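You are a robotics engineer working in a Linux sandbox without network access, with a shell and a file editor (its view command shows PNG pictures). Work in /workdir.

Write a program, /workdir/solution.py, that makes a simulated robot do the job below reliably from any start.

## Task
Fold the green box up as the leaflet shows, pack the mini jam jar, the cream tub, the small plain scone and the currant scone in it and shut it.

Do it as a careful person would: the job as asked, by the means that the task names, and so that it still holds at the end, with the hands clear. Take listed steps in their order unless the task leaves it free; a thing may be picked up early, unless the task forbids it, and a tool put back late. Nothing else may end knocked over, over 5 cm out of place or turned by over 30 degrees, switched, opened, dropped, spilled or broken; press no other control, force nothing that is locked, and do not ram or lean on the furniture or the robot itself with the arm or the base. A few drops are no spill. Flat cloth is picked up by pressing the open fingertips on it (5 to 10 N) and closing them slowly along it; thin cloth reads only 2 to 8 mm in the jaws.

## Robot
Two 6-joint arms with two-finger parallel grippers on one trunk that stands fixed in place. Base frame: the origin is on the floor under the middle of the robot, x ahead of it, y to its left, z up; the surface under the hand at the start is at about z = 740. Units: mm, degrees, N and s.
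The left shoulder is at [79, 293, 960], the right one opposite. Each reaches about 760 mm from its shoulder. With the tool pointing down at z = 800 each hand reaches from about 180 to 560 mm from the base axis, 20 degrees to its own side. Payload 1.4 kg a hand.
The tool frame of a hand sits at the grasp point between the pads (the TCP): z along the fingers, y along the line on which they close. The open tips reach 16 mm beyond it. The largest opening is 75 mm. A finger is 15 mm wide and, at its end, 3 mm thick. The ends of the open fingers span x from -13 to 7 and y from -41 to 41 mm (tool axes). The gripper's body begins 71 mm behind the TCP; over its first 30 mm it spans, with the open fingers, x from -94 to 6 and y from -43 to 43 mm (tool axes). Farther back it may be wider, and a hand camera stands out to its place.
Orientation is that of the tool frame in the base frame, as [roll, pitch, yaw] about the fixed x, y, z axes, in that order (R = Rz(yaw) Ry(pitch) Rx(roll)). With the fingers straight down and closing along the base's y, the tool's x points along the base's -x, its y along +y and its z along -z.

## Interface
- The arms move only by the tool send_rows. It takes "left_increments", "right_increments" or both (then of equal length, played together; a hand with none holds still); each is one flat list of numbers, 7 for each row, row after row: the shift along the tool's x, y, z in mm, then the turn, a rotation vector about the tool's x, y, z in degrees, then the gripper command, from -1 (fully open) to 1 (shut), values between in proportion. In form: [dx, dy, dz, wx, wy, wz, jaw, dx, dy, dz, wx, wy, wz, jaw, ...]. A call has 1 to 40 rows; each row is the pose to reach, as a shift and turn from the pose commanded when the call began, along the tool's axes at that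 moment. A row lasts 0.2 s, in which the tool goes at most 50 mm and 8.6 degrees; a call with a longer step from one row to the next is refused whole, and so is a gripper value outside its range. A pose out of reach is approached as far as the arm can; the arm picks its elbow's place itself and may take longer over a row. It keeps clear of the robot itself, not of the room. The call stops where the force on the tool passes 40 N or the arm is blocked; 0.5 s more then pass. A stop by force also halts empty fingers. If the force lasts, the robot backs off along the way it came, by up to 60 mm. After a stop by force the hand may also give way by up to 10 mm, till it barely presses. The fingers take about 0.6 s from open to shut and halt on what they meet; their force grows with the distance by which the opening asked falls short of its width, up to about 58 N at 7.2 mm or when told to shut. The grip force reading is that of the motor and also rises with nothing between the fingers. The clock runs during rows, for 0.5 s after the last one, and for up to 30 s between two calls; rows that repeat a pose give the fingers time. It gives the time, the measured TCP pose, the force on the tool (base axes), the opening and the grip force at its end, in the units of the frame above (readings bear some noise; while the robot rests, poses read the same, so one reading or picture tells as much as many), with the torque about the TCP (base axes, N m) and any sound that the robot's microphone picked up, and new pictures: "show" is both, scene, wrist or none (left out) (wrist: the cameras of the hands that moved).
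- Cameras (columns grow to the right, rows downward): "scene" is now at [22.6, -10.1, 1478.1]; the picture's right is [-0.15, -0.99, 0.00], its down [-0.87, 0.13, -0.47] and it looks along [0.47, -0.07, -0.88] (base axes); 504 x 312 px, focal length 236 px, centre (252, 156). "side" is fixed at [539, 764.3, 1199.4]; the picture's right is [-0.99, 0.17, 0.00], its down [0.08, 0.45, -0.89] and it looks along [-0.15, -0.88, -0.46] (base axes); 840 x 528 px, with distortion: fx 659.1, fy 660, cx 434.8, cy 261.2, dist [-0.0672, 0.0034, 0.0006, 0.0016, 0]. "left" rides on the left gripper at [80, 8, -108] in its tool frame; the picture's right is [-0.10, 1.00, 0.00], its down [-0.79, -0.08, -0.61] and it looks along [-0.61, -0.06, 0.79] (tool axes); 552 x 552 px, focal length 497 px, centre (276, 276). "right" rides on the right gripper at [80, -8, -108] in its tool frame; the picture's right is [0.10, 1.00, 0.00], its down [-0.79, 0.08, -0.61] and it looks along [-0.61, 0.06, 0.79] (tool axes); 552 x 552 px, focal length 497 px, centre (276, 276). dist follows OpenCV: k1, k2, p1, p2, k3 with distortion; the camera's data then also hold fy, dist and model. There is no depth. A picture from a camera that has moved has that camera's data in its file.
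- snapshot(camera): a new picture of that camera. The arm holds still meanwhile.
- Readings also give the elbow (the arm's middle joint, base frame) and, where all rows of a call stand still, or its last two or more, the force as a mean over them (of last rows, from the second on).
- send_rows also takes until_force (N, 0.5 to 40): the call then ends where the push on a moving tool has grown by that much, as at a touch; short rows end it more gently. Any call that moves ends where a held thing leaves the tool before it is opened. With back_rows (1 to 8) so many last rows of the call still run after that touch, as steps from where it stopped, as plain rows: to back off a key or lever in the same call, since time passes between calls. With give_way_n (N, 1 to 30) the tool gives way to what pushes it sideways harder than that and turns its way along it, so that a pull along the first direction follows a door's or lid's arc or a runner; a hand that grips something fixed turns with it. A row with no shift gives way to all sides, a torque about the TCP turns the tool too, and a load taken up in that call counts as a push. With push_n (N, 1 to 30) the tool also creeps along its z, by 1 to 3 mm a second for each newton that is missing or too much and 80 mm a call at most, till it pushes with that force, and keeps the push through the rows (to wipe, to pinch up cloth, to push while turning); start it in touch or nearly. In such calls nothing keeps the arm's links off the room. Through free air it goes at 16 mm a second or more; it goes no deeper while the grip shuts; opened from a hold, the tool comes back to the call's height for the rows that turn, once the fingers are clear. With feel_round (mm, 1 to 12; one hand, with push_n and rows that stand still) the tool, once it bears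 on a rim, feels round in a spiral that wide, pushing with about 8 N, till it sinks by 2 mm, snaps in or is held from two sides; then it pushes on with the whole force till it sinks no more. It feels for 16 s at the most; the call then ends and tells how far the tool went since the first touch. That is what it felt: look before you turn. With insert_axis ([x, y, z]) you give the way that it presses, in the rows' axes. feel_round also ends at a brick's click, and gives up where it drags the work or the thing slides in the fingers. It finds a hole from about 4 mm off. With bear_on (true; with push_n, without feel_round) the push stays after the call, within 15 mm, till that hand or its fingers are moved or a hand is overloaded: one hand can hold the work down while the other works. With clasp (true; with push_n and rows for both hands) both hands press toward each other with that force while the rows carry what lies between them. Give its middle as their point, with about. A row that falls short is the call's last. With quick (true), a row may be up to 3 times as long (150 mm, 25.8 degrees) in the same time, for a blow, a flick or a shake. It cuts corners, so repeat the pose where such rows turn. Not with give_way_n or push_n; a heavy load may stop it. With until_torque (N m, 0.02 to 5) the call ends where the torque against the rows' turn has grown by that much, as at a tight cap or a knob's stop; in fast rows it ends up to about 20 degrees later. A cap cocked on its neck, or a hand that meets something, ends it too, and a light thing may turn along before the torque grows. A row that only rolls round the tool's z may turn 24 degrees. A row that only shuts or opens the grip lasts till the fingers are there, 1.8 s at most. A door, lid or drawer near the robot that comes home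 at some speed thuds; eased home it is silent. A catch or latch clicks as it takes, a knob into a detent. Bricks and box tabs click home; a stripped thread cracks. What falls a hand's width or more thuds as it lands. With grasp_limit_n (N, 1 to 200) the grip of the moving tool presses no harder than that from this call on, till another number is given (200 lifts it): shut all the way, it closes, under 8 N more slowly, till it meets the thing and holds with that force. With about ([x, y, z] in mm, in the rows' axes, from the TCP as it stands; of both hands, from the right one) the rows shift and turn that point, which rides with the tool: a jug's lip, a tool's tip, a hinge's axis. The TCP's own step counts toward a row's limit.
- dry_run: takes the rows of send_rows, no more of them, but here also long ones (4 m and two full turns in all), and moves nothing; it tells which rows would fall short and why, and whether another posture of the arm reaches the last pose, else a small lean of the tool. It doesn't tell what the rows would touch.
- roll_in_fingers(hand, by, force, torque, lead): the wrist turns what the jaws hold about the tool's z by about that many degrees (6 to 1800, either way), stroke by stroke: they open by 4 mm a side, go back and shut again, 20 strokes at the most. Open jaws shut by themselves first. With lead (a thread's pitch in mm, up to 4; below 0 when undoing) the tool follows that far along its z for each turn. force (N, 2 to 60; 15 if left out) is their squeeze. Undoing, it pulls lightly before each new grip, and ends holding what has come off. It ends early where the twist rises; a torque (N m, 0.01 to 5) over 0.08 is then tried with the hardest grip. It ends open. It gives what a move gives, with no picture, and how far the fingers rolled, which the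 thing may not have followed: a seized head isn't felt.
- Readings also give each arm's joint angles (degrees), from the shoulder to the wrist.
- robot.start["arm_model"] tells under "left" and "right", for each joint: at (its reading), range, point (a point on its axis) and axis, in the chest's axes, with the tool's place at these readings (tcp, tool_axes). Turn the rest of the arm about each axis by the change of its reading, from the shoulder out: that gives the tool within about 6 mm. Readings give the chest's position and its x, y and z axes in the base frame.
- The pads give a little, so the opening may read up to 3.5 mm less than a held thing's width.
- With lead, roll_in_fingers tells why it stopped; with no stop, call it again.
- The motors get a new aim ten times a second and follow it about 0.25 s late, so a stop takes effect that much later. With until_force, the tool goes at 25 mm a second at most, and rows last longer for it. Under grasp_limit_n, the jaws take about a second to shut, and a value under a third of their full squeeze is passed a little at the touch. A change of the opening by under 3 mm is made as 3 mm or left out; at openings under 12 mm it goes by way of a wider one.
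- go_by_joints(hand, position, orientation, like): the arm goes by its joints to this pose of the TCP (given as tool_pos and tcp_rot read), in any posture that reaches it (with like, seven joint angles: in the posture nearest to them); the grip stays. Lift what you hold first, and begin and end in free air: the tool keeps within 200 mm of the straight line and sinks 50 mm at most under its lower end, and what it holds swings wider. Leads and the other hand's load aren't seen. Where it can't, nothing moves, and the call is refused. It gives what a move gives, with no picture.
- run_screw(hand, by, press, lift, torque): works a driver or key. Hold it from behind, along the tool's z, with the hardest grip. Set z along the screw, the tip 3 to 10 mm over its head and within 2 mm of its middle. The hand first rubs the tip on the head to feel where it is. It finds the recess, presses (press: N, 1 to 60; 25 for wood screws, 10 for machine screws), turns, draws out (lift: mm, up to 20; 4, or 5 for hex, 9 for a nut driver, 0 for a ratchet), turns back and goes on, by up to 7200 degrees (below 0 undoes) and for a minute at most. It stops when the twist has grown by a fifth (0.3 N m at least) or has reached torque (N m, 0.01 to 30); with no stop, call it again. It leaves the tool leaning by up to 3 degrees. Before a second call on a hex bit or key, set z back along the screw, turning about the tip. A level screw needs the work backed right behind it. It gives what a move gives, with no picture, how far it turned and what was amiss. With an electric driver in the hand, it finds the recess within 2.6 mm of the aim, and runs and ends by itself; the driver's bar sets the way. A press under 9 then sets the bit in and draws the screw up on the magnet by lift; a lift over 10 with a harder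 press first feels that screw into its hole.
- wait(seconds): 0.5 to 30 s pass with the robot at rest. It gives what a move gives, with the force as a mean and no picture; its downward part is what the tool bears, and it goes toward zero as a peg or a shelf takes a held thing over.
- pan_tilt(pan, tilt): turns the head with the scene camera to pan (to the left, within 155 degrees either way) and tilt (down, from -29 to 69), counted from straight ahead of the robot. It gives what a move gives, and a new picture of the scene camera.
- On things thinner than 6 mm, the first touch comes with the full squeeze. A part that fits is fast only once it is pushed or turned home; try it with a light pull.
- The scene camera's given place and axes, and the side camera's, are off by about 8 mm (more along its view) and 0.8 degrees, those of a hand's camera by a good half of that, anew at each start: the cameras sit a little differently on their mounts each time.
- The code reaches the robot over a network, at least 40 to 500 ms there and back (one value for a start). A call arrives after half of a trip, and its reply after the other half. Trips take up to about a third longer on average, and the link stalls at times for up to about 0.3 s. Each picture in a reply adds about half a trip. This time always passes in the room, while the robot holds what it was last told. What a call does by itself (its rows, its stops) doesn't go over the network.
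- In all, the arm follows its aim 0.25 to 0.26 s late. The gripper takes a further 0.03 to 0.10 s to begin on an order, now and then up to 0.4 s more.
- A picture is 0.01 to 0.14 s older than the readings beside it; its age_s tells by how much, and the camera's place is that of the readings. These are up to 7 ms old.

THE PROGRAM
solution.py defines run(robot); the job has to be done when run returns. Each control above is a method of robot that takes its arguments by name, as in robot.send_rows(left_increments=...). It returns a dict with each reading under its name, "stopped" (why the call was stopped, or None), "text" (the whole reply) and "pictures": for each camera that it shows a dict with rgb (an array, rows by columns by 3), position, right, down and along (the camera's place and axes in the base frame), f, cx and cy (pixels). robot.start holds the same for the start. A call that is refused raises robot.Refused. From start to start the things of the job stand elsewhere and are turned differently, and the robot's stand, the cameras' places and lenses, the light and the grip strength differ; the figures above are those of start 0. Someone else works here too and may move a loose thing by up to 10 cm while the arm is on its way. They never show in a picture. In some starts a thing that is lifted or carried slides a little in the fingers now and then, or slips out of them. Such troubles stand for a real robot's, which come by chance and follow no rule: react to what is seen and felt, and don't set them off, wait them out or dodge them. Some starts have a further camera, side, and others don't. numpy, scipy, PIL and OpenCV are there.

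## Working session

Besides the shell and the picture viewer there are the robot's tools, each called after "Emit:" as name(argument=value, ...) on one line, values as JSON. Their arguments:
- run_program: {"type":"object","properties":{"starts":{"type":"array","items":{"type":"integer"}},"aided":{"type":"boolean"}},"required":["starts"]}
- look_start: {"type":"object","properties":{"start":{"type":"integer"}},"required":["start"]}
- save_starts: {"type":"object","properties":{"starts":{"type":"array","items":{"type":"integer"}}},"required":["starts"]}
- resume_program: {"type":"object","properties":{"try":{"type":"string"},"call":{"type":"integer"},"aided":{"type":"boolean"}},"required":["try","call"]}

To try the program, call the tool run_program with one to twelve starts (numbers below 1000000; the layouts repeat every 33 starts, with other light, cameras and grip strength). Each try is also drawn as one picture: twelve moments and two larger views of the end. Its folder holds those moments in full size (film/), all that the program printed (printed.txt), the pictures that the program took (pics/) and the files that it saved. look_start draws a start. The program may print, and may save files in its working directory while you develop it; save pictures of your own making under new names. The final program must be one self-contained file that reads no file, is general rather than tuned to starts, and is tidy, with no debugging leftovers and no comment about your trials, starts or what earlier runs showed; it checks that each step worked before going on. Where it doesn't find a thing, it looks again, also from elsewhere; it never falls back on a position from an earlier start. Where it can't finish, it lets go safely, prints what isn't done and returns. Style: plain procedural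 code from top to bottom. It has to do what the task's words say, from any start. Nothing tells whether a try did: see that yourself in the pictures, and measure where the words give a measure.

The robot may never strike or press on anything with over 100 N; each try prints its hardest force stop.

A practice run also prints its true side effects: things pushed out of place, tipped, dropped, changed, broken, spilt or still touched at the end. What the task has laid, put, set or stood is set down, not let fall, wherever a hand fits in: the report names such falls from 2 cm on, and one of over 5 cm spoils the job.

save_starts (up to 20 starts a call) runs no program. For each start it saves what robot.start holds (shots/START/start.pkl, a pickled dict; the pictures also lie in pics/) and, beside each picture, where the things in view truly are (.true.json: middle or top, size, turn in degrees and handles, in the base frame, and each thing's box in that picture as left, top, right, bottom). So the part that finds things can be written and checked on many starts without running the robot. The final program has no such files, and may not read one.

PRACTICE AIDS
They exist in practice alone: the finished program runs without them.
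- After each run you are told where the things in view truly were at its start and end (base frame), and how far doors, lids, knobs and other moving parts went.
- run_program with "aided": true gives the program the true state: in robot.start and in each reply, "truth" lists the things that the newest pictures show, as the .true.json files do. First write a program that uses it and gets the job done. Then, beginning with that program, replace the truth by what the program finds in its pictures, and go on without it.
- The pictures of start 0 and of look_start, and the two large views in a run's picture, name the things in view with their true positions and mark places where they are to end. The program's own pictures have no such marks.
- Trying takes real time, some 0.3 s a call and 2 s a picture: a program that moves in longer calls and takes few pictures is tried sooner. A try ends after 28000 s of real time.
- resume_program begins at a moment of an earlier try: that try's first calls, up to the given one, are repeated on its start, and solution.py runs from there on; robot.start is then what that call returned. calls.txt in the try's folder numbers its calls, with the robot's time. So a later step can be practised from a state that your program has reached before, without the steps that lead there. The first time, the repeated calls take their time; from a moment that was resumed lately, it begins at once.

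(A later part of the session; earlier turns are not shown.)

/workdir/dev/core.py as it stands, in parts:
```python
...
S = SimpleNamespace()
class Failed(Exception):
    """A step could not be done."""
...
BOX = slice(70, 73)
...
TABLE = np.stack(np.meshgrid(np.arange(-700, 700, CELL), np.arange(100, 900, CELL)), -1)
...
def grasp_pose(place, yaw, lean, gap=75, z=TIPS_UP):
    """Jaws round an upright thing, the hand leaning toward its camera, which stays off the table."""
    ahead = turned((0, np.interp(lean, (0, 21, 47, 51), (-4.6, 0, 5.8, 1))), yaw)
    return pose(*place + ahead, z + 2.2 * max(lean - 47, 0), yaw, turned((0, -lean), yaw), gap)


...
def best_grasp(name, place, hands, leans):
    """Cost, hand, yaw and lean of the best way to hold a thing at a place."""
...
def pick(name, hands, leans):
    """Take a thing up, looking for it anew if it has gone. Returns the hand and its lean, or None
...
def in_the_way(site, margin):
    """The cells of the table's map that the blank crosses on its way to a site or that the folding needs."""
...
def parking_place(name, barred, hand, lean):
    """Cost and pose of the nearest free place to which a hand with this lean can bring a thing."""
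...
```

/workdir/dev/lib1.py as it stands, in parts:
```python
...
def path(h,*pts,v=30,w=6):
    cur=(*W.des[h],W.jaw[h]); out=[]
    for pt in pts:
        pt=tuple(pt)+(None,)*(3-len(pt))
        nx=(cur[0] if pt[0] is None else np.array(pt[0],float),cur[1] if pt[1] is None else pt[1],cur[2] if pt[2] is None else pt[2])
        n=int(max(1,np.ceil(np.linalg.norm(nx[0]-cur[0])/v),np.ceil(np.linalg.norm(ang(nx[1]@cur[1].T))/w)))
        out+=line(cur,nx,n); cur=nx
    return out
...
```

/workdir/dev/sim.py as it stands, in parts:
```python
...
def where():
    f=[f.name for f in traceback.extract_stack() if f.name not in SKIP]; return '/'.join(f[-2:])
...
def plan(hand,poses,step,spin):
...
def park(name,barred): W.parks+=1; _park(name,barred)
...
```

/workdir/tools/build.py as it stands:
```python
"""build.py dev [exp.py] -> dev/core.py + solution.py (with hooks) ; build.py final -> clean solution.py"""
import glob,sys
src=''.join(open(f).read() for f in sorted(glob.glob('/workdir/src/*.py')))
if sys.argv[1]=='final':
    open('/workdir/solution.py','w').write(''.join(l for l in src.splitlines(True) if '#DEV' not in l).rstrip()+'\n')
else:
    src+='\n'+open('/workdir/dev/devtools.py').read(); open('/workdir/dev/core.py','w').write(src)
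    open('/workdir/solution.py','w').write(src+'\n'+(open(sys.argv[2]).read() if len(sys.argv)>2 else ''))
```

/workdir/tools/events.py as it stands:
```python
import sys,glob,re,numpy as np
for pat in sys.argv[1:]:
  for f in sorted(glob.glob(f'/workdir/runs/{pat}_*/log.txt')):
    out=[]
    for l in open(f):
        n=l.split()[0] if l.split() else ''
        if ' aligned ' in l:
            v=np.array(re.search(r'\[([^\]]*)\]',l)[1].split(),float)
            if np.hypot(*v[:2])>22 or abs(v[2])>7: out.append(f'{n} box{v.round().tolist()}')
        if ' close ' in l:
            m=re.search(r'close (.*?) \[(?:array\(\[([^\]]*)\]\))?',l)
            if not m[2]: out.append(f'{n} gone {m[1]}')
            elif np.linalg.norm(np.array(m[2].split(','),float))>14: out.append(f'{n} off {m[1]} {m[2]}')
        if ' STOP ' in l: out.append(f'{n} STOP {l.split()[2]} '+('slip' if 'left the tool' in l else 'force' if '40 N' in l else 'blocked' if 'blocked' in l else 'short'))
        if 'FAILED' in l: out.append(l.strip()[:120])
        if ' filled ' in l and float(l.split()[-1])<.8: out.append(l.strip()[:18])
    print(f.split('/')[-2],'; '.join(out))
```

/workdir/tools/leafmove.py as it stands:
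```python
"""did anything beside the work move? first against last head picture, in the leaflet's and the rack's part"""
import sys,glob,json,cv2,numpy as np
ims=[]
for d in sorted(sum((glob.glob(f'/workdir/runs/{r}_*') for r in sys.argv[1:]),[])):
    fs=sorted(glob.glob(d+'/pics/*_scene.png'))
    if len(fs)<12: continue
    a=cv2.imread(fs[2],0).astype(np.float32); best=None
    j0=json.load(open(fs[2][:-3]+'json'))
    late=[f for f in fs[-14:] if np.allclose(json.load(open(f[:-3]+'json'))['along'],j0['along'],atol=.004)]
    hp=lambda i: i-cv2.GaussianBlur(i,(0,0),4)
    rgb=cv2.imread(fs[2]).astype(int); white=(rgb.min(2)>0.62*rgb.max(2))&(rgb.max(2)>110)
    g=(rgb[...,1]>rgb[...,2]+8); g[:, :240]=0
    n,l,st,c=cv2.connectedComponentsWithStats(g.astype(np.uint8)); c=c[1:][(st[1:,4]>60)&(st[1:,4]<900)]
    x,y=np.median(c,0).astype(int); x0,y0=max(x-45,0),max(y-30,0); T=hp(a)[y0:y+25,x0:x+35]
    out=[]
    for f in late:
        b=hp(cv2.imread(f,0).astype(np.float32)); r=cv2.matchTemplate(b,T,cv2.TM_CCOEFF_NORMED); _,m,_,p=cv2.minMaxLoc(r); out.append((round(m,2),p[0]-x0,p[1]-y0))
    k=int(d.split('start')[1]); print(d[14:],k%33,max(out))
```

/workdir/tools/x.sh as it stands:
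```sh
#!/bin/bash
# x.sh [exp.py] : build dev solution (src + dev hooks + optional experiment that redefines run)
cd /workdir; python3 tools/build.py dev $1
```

View /workdir/view/a.png

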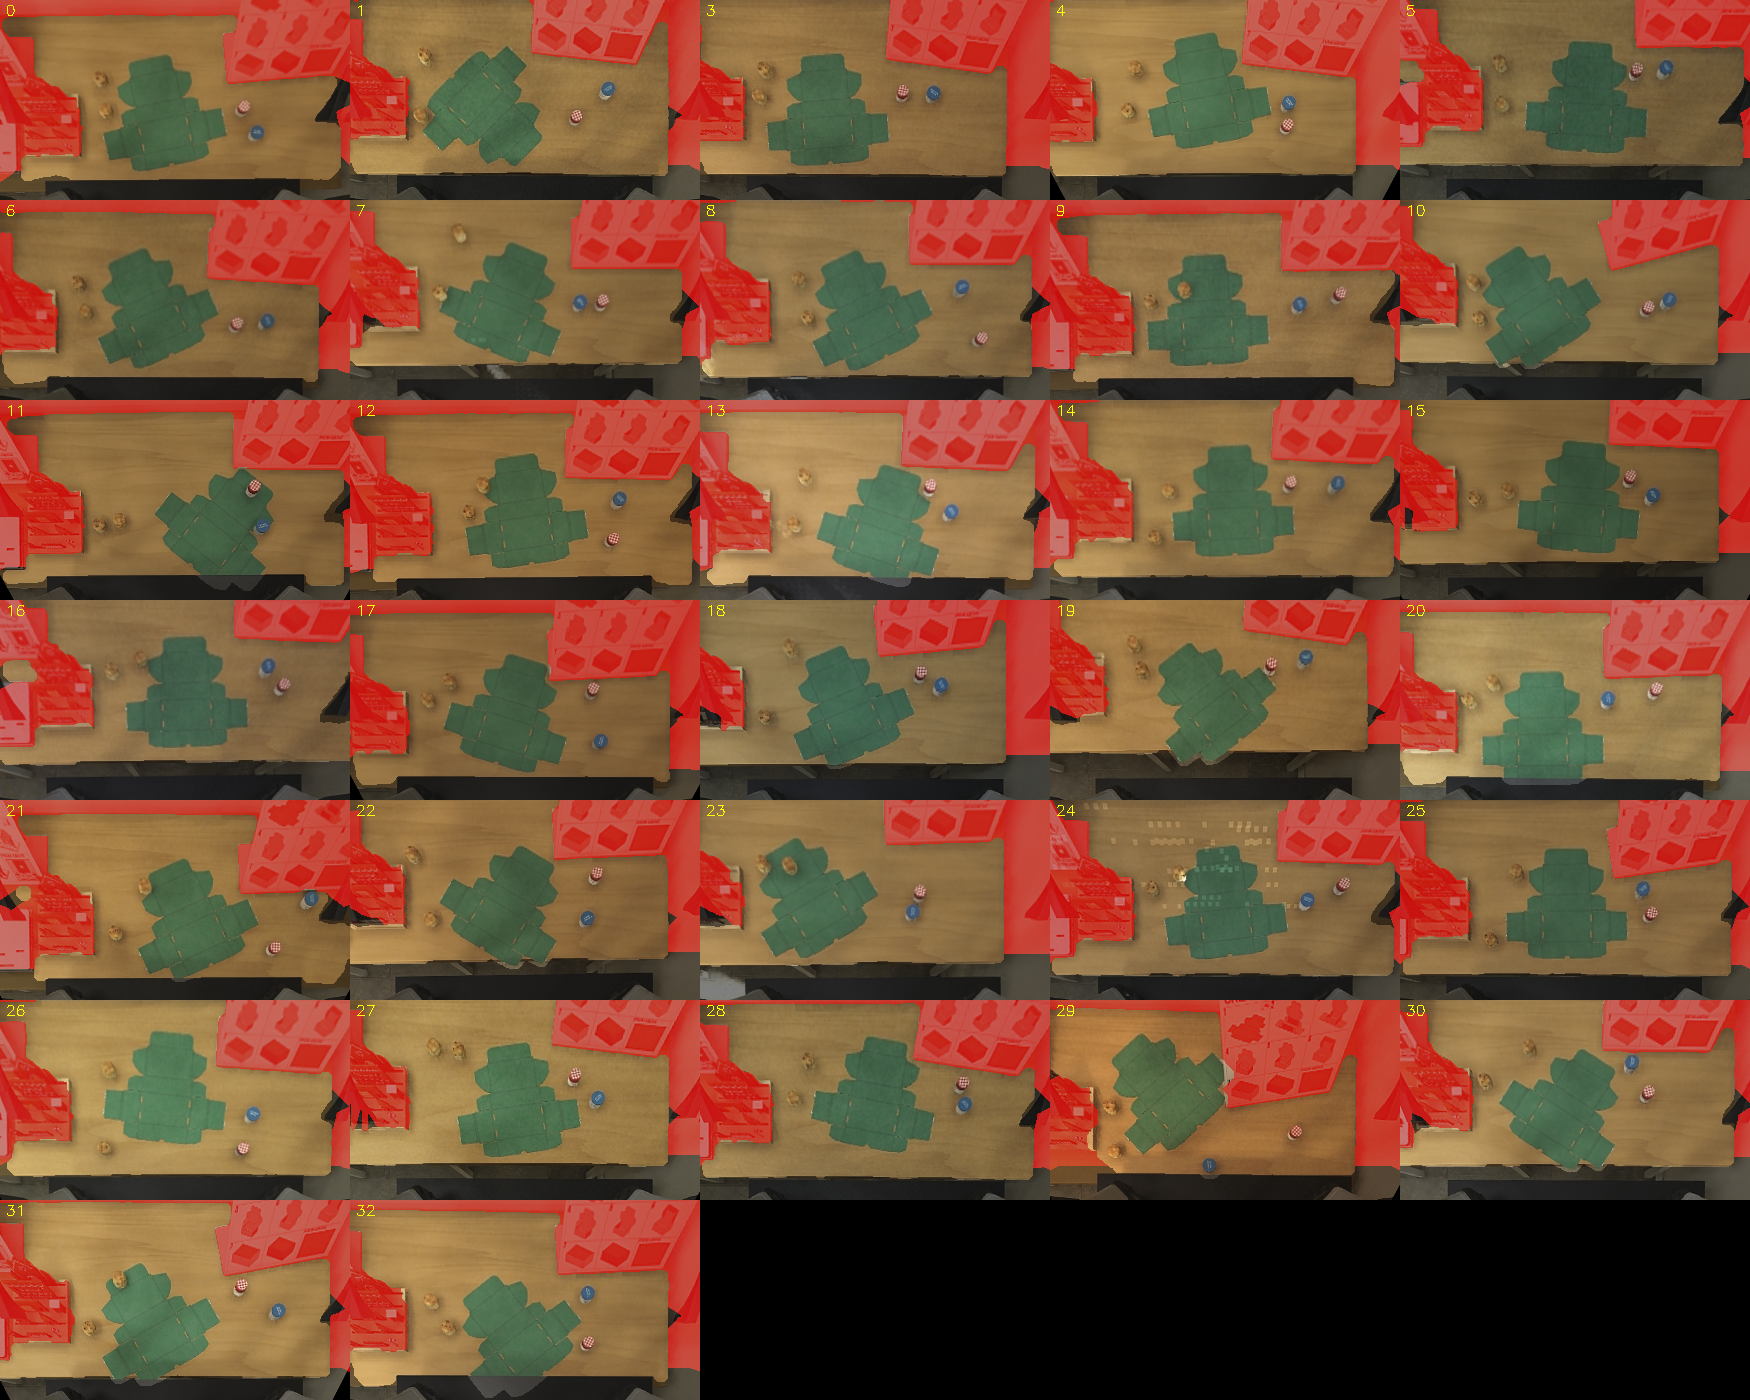

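```bash
cd /workdir && python3 - <<'E'
import sys; sys.path.insert(0,'tools'); from sub import sub
sub('f','''def parking_place(name, barred, hand, lean):
    """Cost and pose of the nearest free place to which a hand with this lean can bring a thing."""
    places = TABLE[::3, ::3].reshape(-1, 2)
    costs = np.linalg.norm(places - S.things[name], axis=1) / 20 + 1000 * barred[::3, ::3].ravel()
''','''def parking_place(name, tolls, hand, lean):
    """Cost, place and pose of the best place to which a hand with this lean can bring a thing."""
    places = TABLE[::3, ::3].reshape(-1, 2)
    costs = np.linalg.norm(places - S.things[name], axis=1) / 20 + tolls[::3, ::3].ravel()
''')
sub('f','''    options = [(best_grasp(name, places[k], [hand], [lean]), k) for k in np.argsort(costs)[:40:8]]
    (cost, _, yaw, _), k = min(options, key=lambda option: option[0][0] + costs[option[1]])
    return cost + costs[k], places[k], grasp_pose(places[k], yaw, lean)
''','''    best = np.inf, None, None
    for k in np.argsort(costs)[:240:6]:
        if costs[k] < best[0] - 4:
            cost, _, yaw, _ = best_grasp(name, places[k], [hand], [lean])
            if cost + costs[k] < best[0]:
                best = cost + costs[k], places[k], grasp_pose(places[k], yaw, lean)
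    return best
''')
sub('f','''def park(name, barred):
    """Move a thing out of the barred cells of the table's map."""''','''def park(name, tolls):
    """Move a thing to a better place. The tolls tell how bad each cell of the table's map is."""''')
sub('f','''        plans = [(cost + parking_place(name, barred, hand, lean)[0], hand, lean)
                 for cost, hand, _, lean in grasps if cost < min(grasps)[0] + 12]
        if not plans:
            raise Failed(f"the {name} is out of reach")
        cost, hand, lean = min(plans)
        if pick(name, [hand], [lean]):
            _, place, p = parking_place(name, barred, hand, lean)
''','''        plans = [(cost, hand, lean, *parking_place(name, tolls, hand, lean))
                 for cost, hand, _, lean in grasps if cost < min(grasps)[0] + 12]
        _, hand, lean, cost, place, p = min(plans, key=lambda plan: plan[0] + plan[3], default=[None] * 6)
        if place is None:
            raise Failed(f"the {name} cannot be moved out of the way")
        if pick(name, [hand], [lean]):
''')
sub('f','''    """Move the things that are in the way of the folding."""
    for _ in range(8):''','''    """Move the things that are in the way of the folding. If there is no room on a thing's own side,
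    it goes to the middle, and from there with the other hand."""
    for _ in range(10):''')
sub('f','''        park(name, in_the_way(site, 18))
''','''        middle = (abs(TABLE[..., 0]) < 20) & (abs(S.things[name][0]) > 80)
        park(name, np.where(middle, 20, 1000 * in_the_way(site, 18)))
''')
sub('h','''park(name, np.linalg.norm(TABLE - S.x[BOX][:2], axis=2) < 250)''','''park(name, 1000 * (np.linalg.norm(TABLE - S.x[BOX][:2], axis=2) < 250))''')
E
tools/x.sh && V=1 timeout 550 python3 dev/sim.py all 29 2>&1 | grep -v sweep | cut -c1-220
```

```text
site {'sides': array([-85., 368.,   0.]), 'left ears': array([-170.,  388.,    0.]), 'first ear': array([-240.,  335.,    0.]), 'front wall': array([-240.,  395.,    0.])}
grasp jar 1.5 right 6 22
park jar [332. 352.] 5.0 22
grasp second scone 5.7 left 66 42
park second scone [-532.  652.] 25.0 42
grasp first scone 5.1 left 76 47
park first scone [-16. 340.] 45.0 47
grasp first scone 2.1 right 48 22
park first scone [416. 424.] 24.0 22
grasp tub 8.2 right 157 47
park tub [440. 304.] 86.0 47
pair [array([-319.,  616.,    3.,    0.,  -24.,  -20.]), array([-133.,  435.,    3.,    0.,   20.,  -25.])]
dragged [-192.  471.   43.] -> [-256.   425.7   28.7]
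pair [array([-394.,  363.,    3.,    0.,  -20.,  -25.]), array([-104.,  520.,    3.,    0.,   20.,  -25.])]
dragged [-248.5  431.7   25.9] -> [-244.2  383.3   12.9]
pair [array([-404.,  364.,    3.,    0.,  -20.,  -25.]), array([-83., 439.,   3.,   0.,  20., -25.])]
dragged [-243.4  395.6   11.9] -> [-241.7  365.3    6. ]
pair [array([-279.,  572.,    3.,    0.,  -25.,  -10.]), array([-90., 401.,   3.,   0.,  25.,   0.])]
dragged [-250.8  371.5    6.4] -> [-240.  335.    0.]
pitch 24
pair [array([-239.,  523.,    3.,    0.,  -25.,    0.]), array([-71., 331.,   3.,  90.,   0., -25.])]
dragged [-236.5  339.5    0.7] -> [-240.  395.    0.]
strokes [59, 27]
stays 86.0
grasp second scone 4.7 left 22 44
grasp tub 3.9 right -50 44
grasp jar 1.6 right -6 24
grasp first scone 2.1 right -18 24
{'jar': array([-41., 347.]), 'tub': array([-67., 397.]), 'first scone': array([-101.,  347.]), 'second scone': array([-127.,  397.])}
29 site [(-85, 368), (-170, 388), (-240, 335), (-240, 395), [59, 27]] drags 5 parks 5 rows 3585 calls 362 
    blank-leaflet bring_blank/drag -29 [-206, 461, 39]
    leaflet drag/drag 0 [-97, 487, 3, 0, 20, -25]
    bend fold_first_ear/draw_up_ear -2 ('right', [-95, 430, 42, 1, -11, -24])
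    leaflet fold_back_ear/travel -5 [-61, 442, 33, 1, 50, -9]
    leaflet fold_first_ear/fold_back_ear -47 [-66, 442, 8, 1, 50, -9]
    bend fold_first_ear/fold_back_ear -7 ('right', [-179, 440, 10, 21, 18, -10])
    bend fold_left/hold_front -9 ('right', [-169, 361, 124, 88, 18, 10])
    bend hold_front/set_jaws -8 ('right', [-183, 353, 81, 88, 18, 10])
    bend hold_front/carry_box -6 ('right', [-183, 349, 74, 88, 18, 7])
    box-leaflet hold_front/carry_box -21 [-85, 368, 0]
    box-leaflet stand_by/travel -21 [-85, 368, 0]
    box-leaflet fold_left/carry_box -21 [-85, 368, 0]
    box-leaflet fold_left/raise_side -21 [-85, 368, 0]
    box-leaflet raise_side/travel -21 [-85, 368, 0]
    box-leaflet fold_left/let_go -21 [-85, 368, 0]
    box-leaflet hold_front/travel -21 [-85, 368, 0]
    box-leaflet fold_right/hold_front -21 [-85, 368, 0]
    box-leaflet hold_front/set_jaws -21 [-85, 368, 0]
    box-leaflet fold_front_ear/travel -21 [-85, 368, 0]
    arms fold_right/fold_front_ear 6 [-26, 316, 43, 15, 12, -8]
    box-leaflet fold_right/fold_front_ear -21 [-85, 368, 0]
    box-leaflet fold_right/raise_side -21 [-85, 368, 0]
    box-leaflet swing_back_wall/travel -21 [-85, 368, 0]
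    box-leaflet lock_sides/swing_back_wall -21 [-85, 368, 0]
    box-leaflet swing_back_wall/set_jaws -21 [-85, 368, 0]
    box-leaflet fold_box/lock_sides -21 [-85, 368, 0]
    wall pick/travel -6 ('wall', [437, 304, 175, -50, 0, 0])
    wall grip/travel -6 ('wall', [437, 304, 150, -50, 0, 0])
```

Emit:
run_program(starts=[425,999,353,339,77,378], aided=true)

```text
start 425: the program ran to its end; ended at 1042 s after 420 calls; force stops 0; side effects: none; picture: runs/100_start425/film.png
truly, at the start (base frame, mm): green box middle [471.0, 192.0, 742.0], turned -47.0 degrees; mini jam jar middle [352.0, -271.0, 761.0], turned -131.0 degrees; green box inside top [474.0, 195.0, 744.0], turned -47.0 degrees; cream tub middle [219.0, 62.0, 757.0], turned 8.0 degrees; small plain scone middle [273.0, 431.0, 758.0], turned -168.0 degrees; currant scone middle [447.0, 449.0, 758.0], turned 175.0 degrees; green box left front ear middle [316.0, 222.0, 742.0], turned to -0.0 degrees (shut 90.0, open 0.0); green box left wall top middle [353.0, 319.0, 742.0], turned to 0.1 degrees (shut 90.0, open 0.0); green box left inner wall middle [329.0, 345.0, 742.0], turned to 0.1 degrees (shut 90.0, open 0.0); green box left outer wall middle [378.0, 292.0, 742.0], turned to 0.2 degrees (shut 90.0, open 0.0); green box front wall middle [402.0, 128.0, 743.0], turned to 0.0 degrees (shut 90.0, open 0.0); green box right front ear middle [490.0, 35.0, 744.0], turned to 1.2 degrees (shut 90.0, open 0.0); green box left back ear middle [453.0, 349.0, 742.0], turned to 0.2 degrees (shut 90.0, open 0.0); striped candy cane middle [299.0, 534.0, 786.0], turned -90.0 degrees; gingerbread chimney middle [399.0, 537.0, 784.0], turned -90.0 degrees; green box back wall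 middle [541.0, 257.0, 742.0], turned to 0.1 degrees (shut 90.0, open 0.0)
truly, at the end (base frame, mm): green box middle [365.0, 105.0, 776.0], turned -92.0 degrees; mini jam jar middle [350.0, -331.0, 761.0], turned -142.0 degrees; green box inside top [369.0, 105.0, 775.0], turned -92.0 degrees; cream tub middle [313.0, -424.0, 757.0], turned -174.0 degrees; small plain scone middle [425.0, -412.0, 758.0], turned 3.0 degrees; currant scone middle [637.0, 537.0, 758.0], turned 131.0 degrees; striped candy cane middle [299.0, 534.0, 786.0], turned -90.0 degrees; gingerbread chimney middle [399.0, 537.0, 784.0], turned -90.0 degrees; green box left wall top middle [401.0, 249.0, 822.0], turned to 36.1 degrees (shut 90.0, open 0.0); pointed fir biscuit middle [349.0, 572.0, 791.0], turned -90.0 degrees; green box left front ear middle [357.0, 206.0, 827.0], turned to 89.4 degrees (shut 90.0, open 0.0); green box left inner wall middle [409.0, 219.0, 835.0], turned to 69.7 degrees (shut 90.0, open 0.0); green box left outer wall middle [384.0, 229.0, 798.0], turned to 51.1 degrees (shut 90.0, open 0.0); gingerbread fence middle [299.0, 618.0, 770.0], turned -90.0 degrees; gingerbread roof panel middle [449.0, 620.0, 798.0], turned -90.0 degrees; flat-topped fir biscuit middle [349.0, 668.0, 785.0], turned -90.0 degrees
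truly, parts that move: green box left front ear turns from 90 (shut) to 0 (open) degrees: -0 at the start, -34.6 to 172 on the way, 89.4 at the end; green box left wall top turns from 90 (shut) to 0 (open) degrees: 0.1 at the start, 0 to 71.2 on the way, 36.1 at the end; green box left inner wall turns from 90 (shut) to 0 (open) degrees: 0.1 at the start, 0 to 119.1 on the way, 69.7 at the end; green box left outer wall turns from 90 (shut) to 0 (open) degrees: 0.2 at the start, -0.1 to 90.4 on the way, 51.1 at the end; green box front wall turns from 90 (shut) to 0 (open) degrees: 0 at the start, 0 to 148.8 on the way, 82.5 at the end; green box right front ear turns from 90 (shut) to 0 (open) degrees: 1.2 at the start, -34.6 to 172 on the way, 91.2 at the end; green box left back ear turns from 90 (shut) to 0 (open) degrees: 0.2 at the start, 0.2 to 172 on the way, 89.4 at the end; green box back wall turns from 90 (shut) to 0 (open) degrees: 0.1 at the start, -0.1 to 92.2 on the way, 36.1 at the end
Not done: the box is not folded, packed, shut. Reason: the left side wall does not lock.

start 999: the program ran to its end; ended at 989 s after 491 calls; force stops 0; side effects: none; picture: runs/100_start999/film.png
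truly, at the start (base frame, mm): green box middle [369.0, 68.0, 741.0], turned -87.0 degrees; mini jam jar middle [497.0, -440.0, 761.0], turned 75.0 degrees; green box inside top [373.0, 68.0, 743.0], turned -87.0 degrees; cream tub middle [461.0, -287.0, 757.0], turned 24.0 degrees; small plain scone middle [526.0, 155.0, 761.0], turned 69.0 degrees; currant scone middle [483.0, 289.0, 758.0], turned -28.0 degrees; green box front wall middle [274.0, 64.0, 742.0], turned to 0.0 degrees (shut 90.0, open 0.0); green box left front ear middle [270.0, 191.0, 741.0], turned to -0.0 degrees (shut 90.0, open 0.0); green box left outer wall middle [362.0, 204.0, 741.0], turned to 0.0 degrees (shut 90.0, open 0.0); green box right front ear middle [281.0, -64.0, 742.0], turned to -0.0 degrees (shut 90.0, open 0.0); green box left wall top middle [361.0, 241.0, 741.0], turned to 0.0 degrees (shut 90.0, open 0.0); green box left inner wall middle [359.0, 276.0, 742.0], turned to 0.0 degrees (shut 90.0, open 0.0); green box right outer wall middle [375.0, -68.0, 741.0], turned to -0.0 degrees (shut 90.0, open 0.0); green box back wall middle [463.0, 72.0, 741.0], turned to -0.0 degrees (shut 90.0, open 0.0); green box left back ear middle [456.0, 200.0, 741.0], turned to 0.0 degrees (shut 90.0, open 0.0); green box right wall top middle [377.0, -105.0, 741.0], turned to -0.0 degrees (shut 90.0, open 0.0)
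truly, at the end (base frame, mm): green box middle [395.0, -52.0, 741.0], turned -89.0 degrees; mini jam jar middle [371.0, -97.0, 764.0], turned 92.0 degrees; green box inside top [399.0, -52.0, 743.0], turned -89.0 degrees; cream tub middle [416.0, -72.0, 760.0], turned 24.0 degrees; small plain scone middle [372.0, -33.0, 761.0], turned 86.0 degrees; currant scone middle [416.0, -8.0, 761.0], turned -44.0 degrees; striped candy cane middle [299.0, 384.0, 786.0], turned -90.0 degrees; pointed fir biscuit middle [349.0, 422.0, 791.0], turned -90.0 degrees; gingerbread fence middle [299.0, 468.0, 770.0], turned -90.0 degrees; gingerbread chimney middle [399.0, 387.0, 784.0], turned -90.0 degrees; flat-topped fir biscuit middle [349.0, 518.0, 785.0], turned -90.0 degrees; gingerbread side wall middle [399.0, 501.0, 784.0], turned -90.0 degrees; red door biscuit middle [299.0, 551.0, 777.0], turned -90.0 degrees; gingerbread roof panel middle [449.0, 470.0, 798.0], turned -90.0 degrees; slotted biscuit stand middle [399.0, 470.0, 751.0], turned -90.0 degrees; doorway gable middle [499.0, 470.0, 815.0], turned -90.0 degrees
truly, parts that move: green box front wall turns from 90 (shut) to 0 (open) degrees: 0 at the start, 0 to 160.3 on the way, 89.2 at the end; green box left front ear turns from 90 (shut) to 0 (open) degrees: -0 at the start, -74.7 to 172 on the way, 89.5 at the end; green box left outer wall turns from 90 (shut) to 0 (open) degrees: 0 at the start, 0 to 90.4 on the way, 89.6 at the end; green box right front ear turns from 90 (shut) to 0 (open) degrees: -0 at the start, -74.7 to 172 on the way, 89.6 at the end; green box left wall top turns from 90 (shut) to 0 (open) degrees: 0 at the start, -1 to 98.6 on the way, 82.1 at the end; green box left inner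 wall turns from 90 (shut) to 0 (open) degrees: 0 at the start, -0.8 to 110.5 on the way, 97.2 at the end; green box right outer wall turns from 90 (shut) to 0 (open) degrees: -0 at the start, -0 to 90.4 on the way, 89.6 at the end; green box back wall turns from 90 (shut) to 0 (open) degrees: -0 at the start, -0 to 91.1 on the way, 91.1 at the end

start 353: the program ran to its end; ended at 1103 s after 532 calls; force stops 0; side effects: none; picture: runs/100_start353/film.png
truly, at the start (base frame, mm): green box middle [444.0, 213.0, 742.0], turned -59.0 degrees; mini jam jar middle [505.0, -182.0, 761.0], turned 75.0 degrees; green box inside top [447.0, 215.0, 743.0], turned -59.0 degrees; cream tub middle [433.0, -154.0, 757.0], turned -9.0 degrees; small plain scone middle [620.0, 322.0, 761.0], turned -52.0 degrees; currant scone middle [627.0, 425.0, 761.0], turned 0.0 degrees; green box left front ear middle [299.0, 275.0, 741.0], turned to 0.0 degrees (shut 90.0, open 0.0); green box front wall middle [362.0, 165.0, 741.0], turned to 0.0 degrees (shut 90.0, open 0.0); green box left outer wall middle [374.0, 331.0, 742.0], turned to 0.0 degrees (shut 90.0, open 0.0); green box right front ear middle [428.0, 56.0, 742.0], turned to -0.0 degrees (shut 90.0, open 0.0); green box left wall top middle [356.0, 362.0, 742.0], turned to -0.0 degrees (shut 90.0, open 0.0); green box left inner wall middle [337.0, 393.0, 742.0], turned to 0.0 degrees (shut 90.0, open 0.0); green box left back ear middle [459.0, 370.0, 742.0], turned to 0.0 degrees (shut 90.0, open 0.0); green box back wall middle [525.0, 261.0, 741.0], turned to -0.0 degrees (shut 90.0, open 0.0); green box right outer wall middle [513.0, 96.0, 742.0], turned to -0.0 degrees (shut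 90.0, open 0.0); green box right wall top middle [532.0, 64.0, 742.0], turned to -0.0 degrees (shut 90.0, open 0.0)
truly, at the end (base frame, mm): green box middle [395.0, 3.0, 741.0], turned -90.0 degrees; mini jam jar middle [416.0, -17.0, 764.0], turned 60.0 degrees; green box inside top [399.0, 3.0, 743.0], turned -90.0 degrees; cream tub middle [372.0, 21.0, 760.0], turned -28.0 degrees; small plain scone middle [373.0, -41.0, 761.0], turned -59.0 degrees; currant scone middle [416.0, 48.0, 761.0], turned -11.0 degrees; striped candy cane middle [400.0, 534.0, 786.0], turned -90.0 degrees; pointed fir biscuit middle [450.0, 572.0, 791.0], turned -90.0 degrees; gingerbread chimney middle [500.0, 537.0, 784.0], turned -90.0 degrees; gingerbread fence middle [400.0, 618.0, 770.0], turned -90.0 degrees; green box left wall top middle [396.0, 104.0, 808.0], turned to 81.8 degrees (shut 90.0, open 0.0); flat-topped fir biscuit middle [450.0, 668.0, 785.0], turned -90.0 degrees; red door biscuit middle [400.0, 701.0, 777.0], turned -90.0 degrees; gingerbread side wall middle [500.0, 651.0, 784.0], turned -90.0 degrees; green box left front ear middle [361.0, 104.0, 774.0], turned to 89.5 degrees (shut 90.0, open 0.0); slotted biscuit stand middle [500.0, 620.0, 751.0], turned -90.0 degrees
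truly, parts that move: green box left front ear turns from 90 (shut) to 0 (open) degrees: 0 at the start, -72.3 to 172 on the way, 89.5 at the end; green box front wall turns from 90 (shut) to 0 (open) degrees: 0 at the start, 0 to 159.7 on the way, 89.2 at the end; green box left outer wall turns from 90 (shut) to 0 (open) degrees: 0 at the start, 0 to 90.4 on the way, 89.6 at the end; green box right front ear turns from 90 (shut) to 0 (open) degrees: -0 at the start, -72.3 to 172 on the way, 89.5 at the end; green box left wall top turns from 90 (shut) to 0 (open) degrees: -0 at the start, -0.6 to 99.3 on the way, 81.8 at the end; green box left inner wall turns from 90 (shut) to 0 (open) degrees: 0 at the start, -0.5 to 109 on the way, 97.5 at the end; green box left back ear turns from 90 (shut) to 0 (open) degrees: 0 at the start, -1.2 to 169.3 on the way, 89.6 at the end; green box back wall turns from 90 (shut) to 0 (open) degrees: -0 at the start, -0 to 91.1 on the way, 91.1 at the end

start 339: the program ran to its end; ended at 1081 s after 461 calls; force stops 0; side effects: none; picture: runs/100_start339/film.png
truly, at the start (base frame, mm): green box middle [369.0, 68.0, 741.0], turned -87.0 degrees; mini jam jar middle [497.0, -440.0, 761.0], turned 75.0 degrees; green box inside top [373.0, 68.0, 743.0], turned -87.0 degrees; cream tub middle [461.0, -287.0, 757.0], turned 24.0 degrees; small plain scone middle [526.0, 155.0, 761.0], turned 69.0 degrees; currant scone middle [483.0, 289.0, 758.0], turned -28.0 degrees; striped candy cane middle [299.0, 384.0, 786.0], turned -90.0 degrees; gingerbread fence middle [299.0, 468.0, 770.0], turned -90.0 degrees; pointed fir biscuit middle [349.0, 422.0, 791.0], turned -90.0 degrees; flat-topped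 fir biscuit middle [349.0, 518.0, 785.0], turned -90.0 degrees; red door biscuit middle [299.0, 551.0, 777.0], turned -90.0 degrees; gingerbread side wall middle [399.0, 501.0, 784.0], turned -90.0 degrees; gingerbread chimney middle [399.0, 387.0, 784.0], turned -90.0 degrees; gingerbread roof panel middle [449.0, 470.0, 798.0], turned -90.0 degrees; slotted biscuit stand middle [399.0, 470.0, 751.0], turned -90.0 degrees; doorway gable middle [499.0, 470.0, 815.0], turned -90.0 degrees
truly, at the end (base frame, mm): green box middle [398.0, -29.0, 741.0], turned -92.0 degrees; mini jam jar middle [418.0, -52.0, 764.0], turned 91.0 degrees; green box inside top [402.0, -29.0, 743.0], turned -92.0 degrees; cream tub middle [422.0, 8.0, 760.0], turned 26.0 degrees; small plain scone middle [375.0, -10.0, 761.0], turned 84.0 degrees; currant scone middle [374.0, -71.0, 761.0], turned -30.0 degrees; striped candy cane middle [299.0, 384.0, 786.0], turned -90.0 degrees; pointed fir biscuit middle [349.0, 422.0, 791.0], turned -90.0 degrees; gingerbread fence middle [299.0, 468.0, 770.0], turned -90.0 degrees; gingerbread chimney middle [399.0, 387.0, 784.0], turned -90.0 degrees; flat-topped fir biscuit middle [349.0, 518.0, 785.0], turned -90.0 degrees; gingerbread side wall middle [399.0, 501.0, 784.0], turned -90.0 degrees; red door biscuit middle [299.0, 551.0, 777.0], turned -90.0 degrees; gingerbread roof panel middle [449.0, 470.0, 798.0], turned -90.0 degrees; slotted biscuit stand middle [399.0, 470.0, 751.0], turned -90.0 degrees; doorway gable middle [499.0, 470.0, 815.0], turned -90.0 degrees
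truly, parts that move: green box front wall turns from 90 (shut) to 0 (open) degrees: 0 at the start, 0 to 159.7 on the way, 89.2 at the end; green box back wall turns from 90 (shut) to 0 (open) degrees: -0 at the start, -0.2 to 91.1 on the way, 91.1 at the end; green box left outer wall turns from 90 (shut) to 0 (open) degrees: 0 at the start, 0 to 90.4 on the way, 89.6 at the end; green box left front ear turns from 90 (shut) to 0 (open) degrees: -0 at the start, -72.5 to 172 on the way, 89.6 at the end; green box right outer wall turns from 90 (shut) to 0 (open) degrees: -0 at the start, -0 to 90.4 on the way, 89.6 at the end; green box right front ear turns from 90 (shut) to 0 (open) degrees: -0 at the start, -72.5 to 172 on the way, 89.5 at the end; green box left wall top turns from 90 (shut) to 0 (open) degrees: 0 at the start, -1 to 99 on the way, 82.3 at the end; green box left back ear turns from 90 (shut) to 0 (open) degrees: 0 at the start, -1.2 to 169.6 on the way, 89.6 at the end

start 77: the program ran to its end; ended at 990 s after 486 calls; force stops 0; side effects: none; picture: runs/100_start77/film.png
truly, at the start (base frame, mm): green box middle [327.0, -141.0, 742.0], turned -129.0 degrees; mini jam jar middle [515.0, -304.0, 764.0], turned 146.0 degrees; green box inside top [330.0, -144.0, 743.0], turned -129.0 degrees; cream tub middle [368.0, -336.0, 760.0], turned 103.0 degrees; small plain scone middle [402.0, 213.0, 758.0], turned 104.0 degrees; currant scone middle [385.0, 293.0, 758.0], turned 158.0 degrees; green box left front ear middle [335.0, 16.0, 741.0], turned to -0.0 degrees (shut 90.0, open 0.0); green box left wall top middle [436.0, -7.0, 742.0], turned to -0.0 degrees (shut 90.0, open 0.0); green box left inner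 wall middle [458.0, 21.0, 742.0], turned to -0.0 degrees (shut 90.0, open 0.0); green box left outer wall middle [413.0, -35.0, 742.0], turned to -0.0 degrees (shut 90.0, open 0.0); green box front wall middle [254.0, -82.0, 741.0], turned to 0.0 degrees (shut 90.0, open 0.0); green box left back ear middle [480.0, -101.0, 741.0], turned to 0.0 degrees (shut 90.0, open 0.0); green box right lid wing middle [400.0, -350.0, 741.0], turned to -0.0 degrees (shut 90.0, open 0.0); striped candy cane middle [299.0, 384.0, 786.0], turned -90.0 degrees; gingerbread chimney middle [399.0, 387.0, 784.0], turned -90.0 degrees; green box right back ear middle [319.0, -299.0, 742.0], turned to 0.0 degrees (shut 90.0, open 0.0)
truly, at the end (base frame, mm): green box middle [385.0, -37.0, 741.0], turned -89.0 degrees; mini jam jar middle [409.0, -57.0, 764.0], turned 148.0 degrees; green box inside top [389.0, -37.0, 743.0], turned -89.0 degrees; cream tub middle [407.0, 4.0, 760.0], turned 114.0 degrees; small plain scone middle [364.0, -81.0, 761.0], turned 117.0 degrees; currant scone middle [356.0, -20.0, 761.0], turned 161.0 degrees; striped candy cane middle [299.0, 384.0, 786.0], turned -90.0 degrees; pointed fir biscuit middle [349.0, 422.0, 791.0], turned -90.0 degrees; gingerbread fence middle [299.0, 468.0, 770.0], turned -90.0 degrees; gingerbread chimney middle [399.0, 387.0, 784.0], turned -90.0 degrees; flat-topped fir biscuit middle [349.0, 518.0, 785.0], turned -90.0 degrees; gingerbread side wall middle [399.0, 501.0, 784.0], turned -90.0 degrees; red door biscuit middle [299.0, 551.0, 777.0], turned -90.0 degrees; gingerbread roof panel middle [449.0, 470.0, 798.0], turned -90.0 degrees; slotted biscuit stand middle [399.0, 470.0, 751.0], turned -90.0 degrees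; doorway gable middle [499.0, 470.0, 815.0], turned -90.0 degrees
truly, parts that move: green box left front ear turns from 90 (shut) to 0 (open) degrees: -0 at the start, -75.5 to 172 on the way, 89.5 at the end; green box left wall top turns from 90 (shut) to 0 (open) degrees: -0 at the start, -0.4 to 98.5 on the way, 82.5 at the end; green box left inner wall turns from 90 (shut) to 0 (open) degrees: -0 at the start, -0.2 to 109.4 on the way, 96.9 at the end; green box left outer wall turns from 90 (shut) to 0 (open) degrees: -0 at the start, -0 to 90.4 on the way, 89.6 at the end; green box front wall turns from 90 (shut) to 0 (open) degrees: 0 at the start, 0 to 160.6 on the way, 89.4 at the end; green box left back ear turns from 90 (shut) to 0 (open) degrees: 0 at the start, -1.2 to 172 on the way, 89.6 at the end; green box right lid wing turns from 90 (shut) to 0 (open) degrees: -0 at the start, -0 to 172 on the way, 90.2 at the end; green box right back ear turns from 90 (shut) to 0 (open) degrees: 0 at the start, 0 to 172 on the way, 89.6 at the end

start 378: the program ran to its end; ended at 994 s after 492 calls; force stops 0; side effects: none; picture: runs/100_start378/film.png
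truly, at the start (base frame, mm): green box middle [419.0, -14.0, 741.0], turned -95.0 degrees; mini jam jar middle [561.0, -213.0, 761.0], turned 58.0 degrees; green box inside top [423.0, -14.0, 743.0], turned -95.0 degrees; cream tub middle [494.0, -301.0, 757.0], turned 26.0 degrees; small plain scone middle [524.0, 263.0, 758.0], turned -17.0 degrees; currant scone middle [493.0, 391.0, 758.0], turned 132.0 degrees; green box right front ear middle [314.0, -132.0, 741.0], turned to -0.0 degrees (shut 90.0, open 0.0); green box left front ear middle [337.0, 122.0, 741.0], turned to -0.0 degrees (shut 90.0, open 0.0); green box left wall top middle [434.0, 159.0, 741.0], turned to 0.0 degrees (shut 90.0, open 0.0); green box left inner wall middle [437.0, 194.0, 741.0], turned to 0.0 degrees (shut 90.0, open 0.0); green box left outer wall middle [431.0, 122.0, 741.0], turned to 0.0 degrees (shut 90.0, open 0.0); green box right outer wall middle [406.0, -150.0, 741.0], turned to 0.0 degrees (shut 90.0, open 0.0); green box front wall middle [325.0, -5.0, 741.0], turned to 0.0 degrees (shut 90.0, open 0.0); green box right wall top middle [403.0, -186.0, 741.0], turned to 0.0 degrees (shut 90.0, open 0.0); green box right inner wall middle [400.0, -221.0, 741.0], turned to 0.0 degrees (shut 90.0, open 0.0); green box left back ear middle [523.0, 105.0, 741.0], turned to 0.0 degrees (shut 90.0, open 0.0)
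truly, at the end (base frame, mm): green box middle [387.0, 2.0, 741.0], turned -91.0 degrees; mini jam jar middle [410.0, 42.0, 764.0], turned 51.0 degrees; green box inside top [391.0, 2.0, 743.0], turned -91.0 degrees; cream tub middle [408.0, -19.0, 760.0], turned 26.0 degrees; small plain scone middle [363.0, 19.0, 761.0], turned -12.0 degrees; currant scone middle [363.0, -41.0, 761.0], turned 120.0 degrees; striped candy cane middle [399.0, 484.0, 786.0], turned -90.0 degrees; pointed fir biscuit middle [449.0, 522.0, 791.0], turned -90.0 degrees; gingerbread fence middle [399.0, 568.0, 770.0], turned -90.0 degrees; gingerbread chimney middle [499.0, 487.0, 784.0], turned -90.0 degrees; flat-topped fir biscuit middle [449.0, 618.0, 785.0], turned -90.0 degrees; red door biscuit middle [399.0, 651.0, 777.0], turned -90.0 degrees; gingerbread side wall middle [499.0, 601.0, 784.0], turned -90.0 degrees; slotted biscuit stand middle [499.0, 570.0, 751.0], turned -90.0 degrees; gingerbread roof panel middle [549.0, 570.0, 798.0], turned -90.0 degrees; green box left wall top middle [389.0, 102.0, 808.0], turned to 83.0 degrees (shut 90.0, open 0.0)
truly, parts that move: green box right front ear turns from 90 (shut) to 0 (open) degrees: -0 at the start, -74.4 to 172 on the way, 89.5 at the end; green box left front ear turns from 90 (shut) to 0 (open) degrees: -0 at the start, -74.4 to 172 on the way, 89.5 at the end; green box left wall top turns from 90 (shut) to 0 (open) degrees: 0 at the start, 0 to 98.8 on the way, 83 at the end; green box left inner wall turns from 90 (shut) to 0 (open) degrees: 0 at the start, 0 to 109.3 on the way, 96.3 at the end; green box left outer wall turns from 90 (shut) to 0 (open) degrees: 0 at the start, 0 to 90.4 on the way, 89.6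 at the end; green box right outer wall turns from 90 (shut) to 0 (open) degrees: 0 at the start, 0 to 90.4 on the way, 89.6 at the end; green box front wall turns from 90 (shut) to 0 (open) degrees: 0 at the start, 0 to 160.2 on the way, 89.2 at the end; green box right wall top turns from 90 (shut) to 0 (open) degrees: 0 at the start, 0 to 98.3 on the way, 82.5 at the end
```

```bash
cd /workdir; python3 tools/events.py 100 | cut -c1-200; python3 tools/leafmove.py 100; grep -n "" runs/100_start425/log.txt | grep -E "sweep|stays|strokes|site|front" | cut -c1-200 | head -50
```

```text
100_start339 #257 STOP fold_box/lock_sides blocked; #259 STOP fold_box/lock_sides blocked
100_start353 
100_start378 #371 gone first scone; #389 filled 0.0238
100_start425 #69 gone first scone; #75 gone first scone; #81 gone first scone; #394 STOP lock_sides/seat_side short; #395 STOP lock_sides/seat_side short; #396 STOP lock_sides/seat_side short; #403 ST
100_start77 
100_start999 #78 off first scone -12.3,  15.2
100_start339 9 (0.98, np.int64(0), np.int64(0))
100_start353 23 (1.0, np.int64(0), np.int64(0))
100_start378 15 (1.0, np.int64(0), np.int64(0))
100_start425 29 (0.55, np.int64(16), np.int64(-5))
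100_start77 11 (0.99, np.int64(0), np.int64(0))
100_start999 9 (0.98, np.int64(0), np.int64(0))
19:#34 site {'sides': array([-85., 368.,   0.]), 'left ears': array([-170.,  388.,    0.]), 'first ear': array([-240.,  335.,    0.]), 'front wall': array([-240.,  395.,    0.])}
135:#241 strokes [59, 27]
144:#257 sweep 41 lag 15.3 force 2.5 [  33.3 -108.8   14.4]
145:#258 sweep 40 lag 5.0 force 4.4 [  34.1 -103.6   22.3]
146:#259 sweep 49 lag -7.0 force 5.5 [ 33.6 -89.   37.7]
147:#260 sweep 68 lag -1.4 force 5.6 [ 33.7 -78.9  43.1]
148:#261 sweep 83 lag -6.0 force 6.1 [ 34.2 -63.5  48.3]
149:#262 sweep 103 lag -5.8 force 6.3 [ 35.3 -47.   47.7]
150:#263 sweep 123 lag -4.8 force 6.2 [ 35.4 -32.6  40.9]
151:#264 sweep 142 lag 2.6 force 6.1 [ 35.7 -26.   35.3]
152:#265 sweep 152 lag 8.3 force 7.2 [ 35.6 -25.1  32.8]
153:#266 sweep 155 lag 7.6 force 9.2 [ 35.9 -23.3  30.2]
154:#267 sweep 158 lag 8.6 force 11 [ 35.7 -22.9  28.1]
155:#268 sweep 161 lag 8.3 force 11 [ 36.4 -21.1  26.4]
156:#269 sweep 164 lag 9.6 force 11 [ 37.1 -19.7  25.8]
157:#270 sweep 165 lag 9.9 force 11 [ 36.9 -19.5  25.1]
158:#277 aligned [0.8 1.5 0. ] [('floor', 17, 21), ('front', 86, 99), ('left front ear', -36, -30)]
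160:#277 stays 83.17136352320928
161:#277 SAVED fold_front_wall
166:#280 front r tip [ 57.4 -34.7  73.2] err [-0.6  1.2  1.4] F [ 2.8 -1.9  0.1] gap 2.2 
170:#290 aligned [ 4.5 -1.5  0. ] [('left front ear', 94, 93)]
193:#353 front l tip [-58.6 -17.6 104.1] err [-0.6  0.  -0.4] F [-1.3  1.   0.8] gap 2.6 
198:#362 aligned [-6.8  3.  -1.2] [('right front ear', 94, 93)]
```

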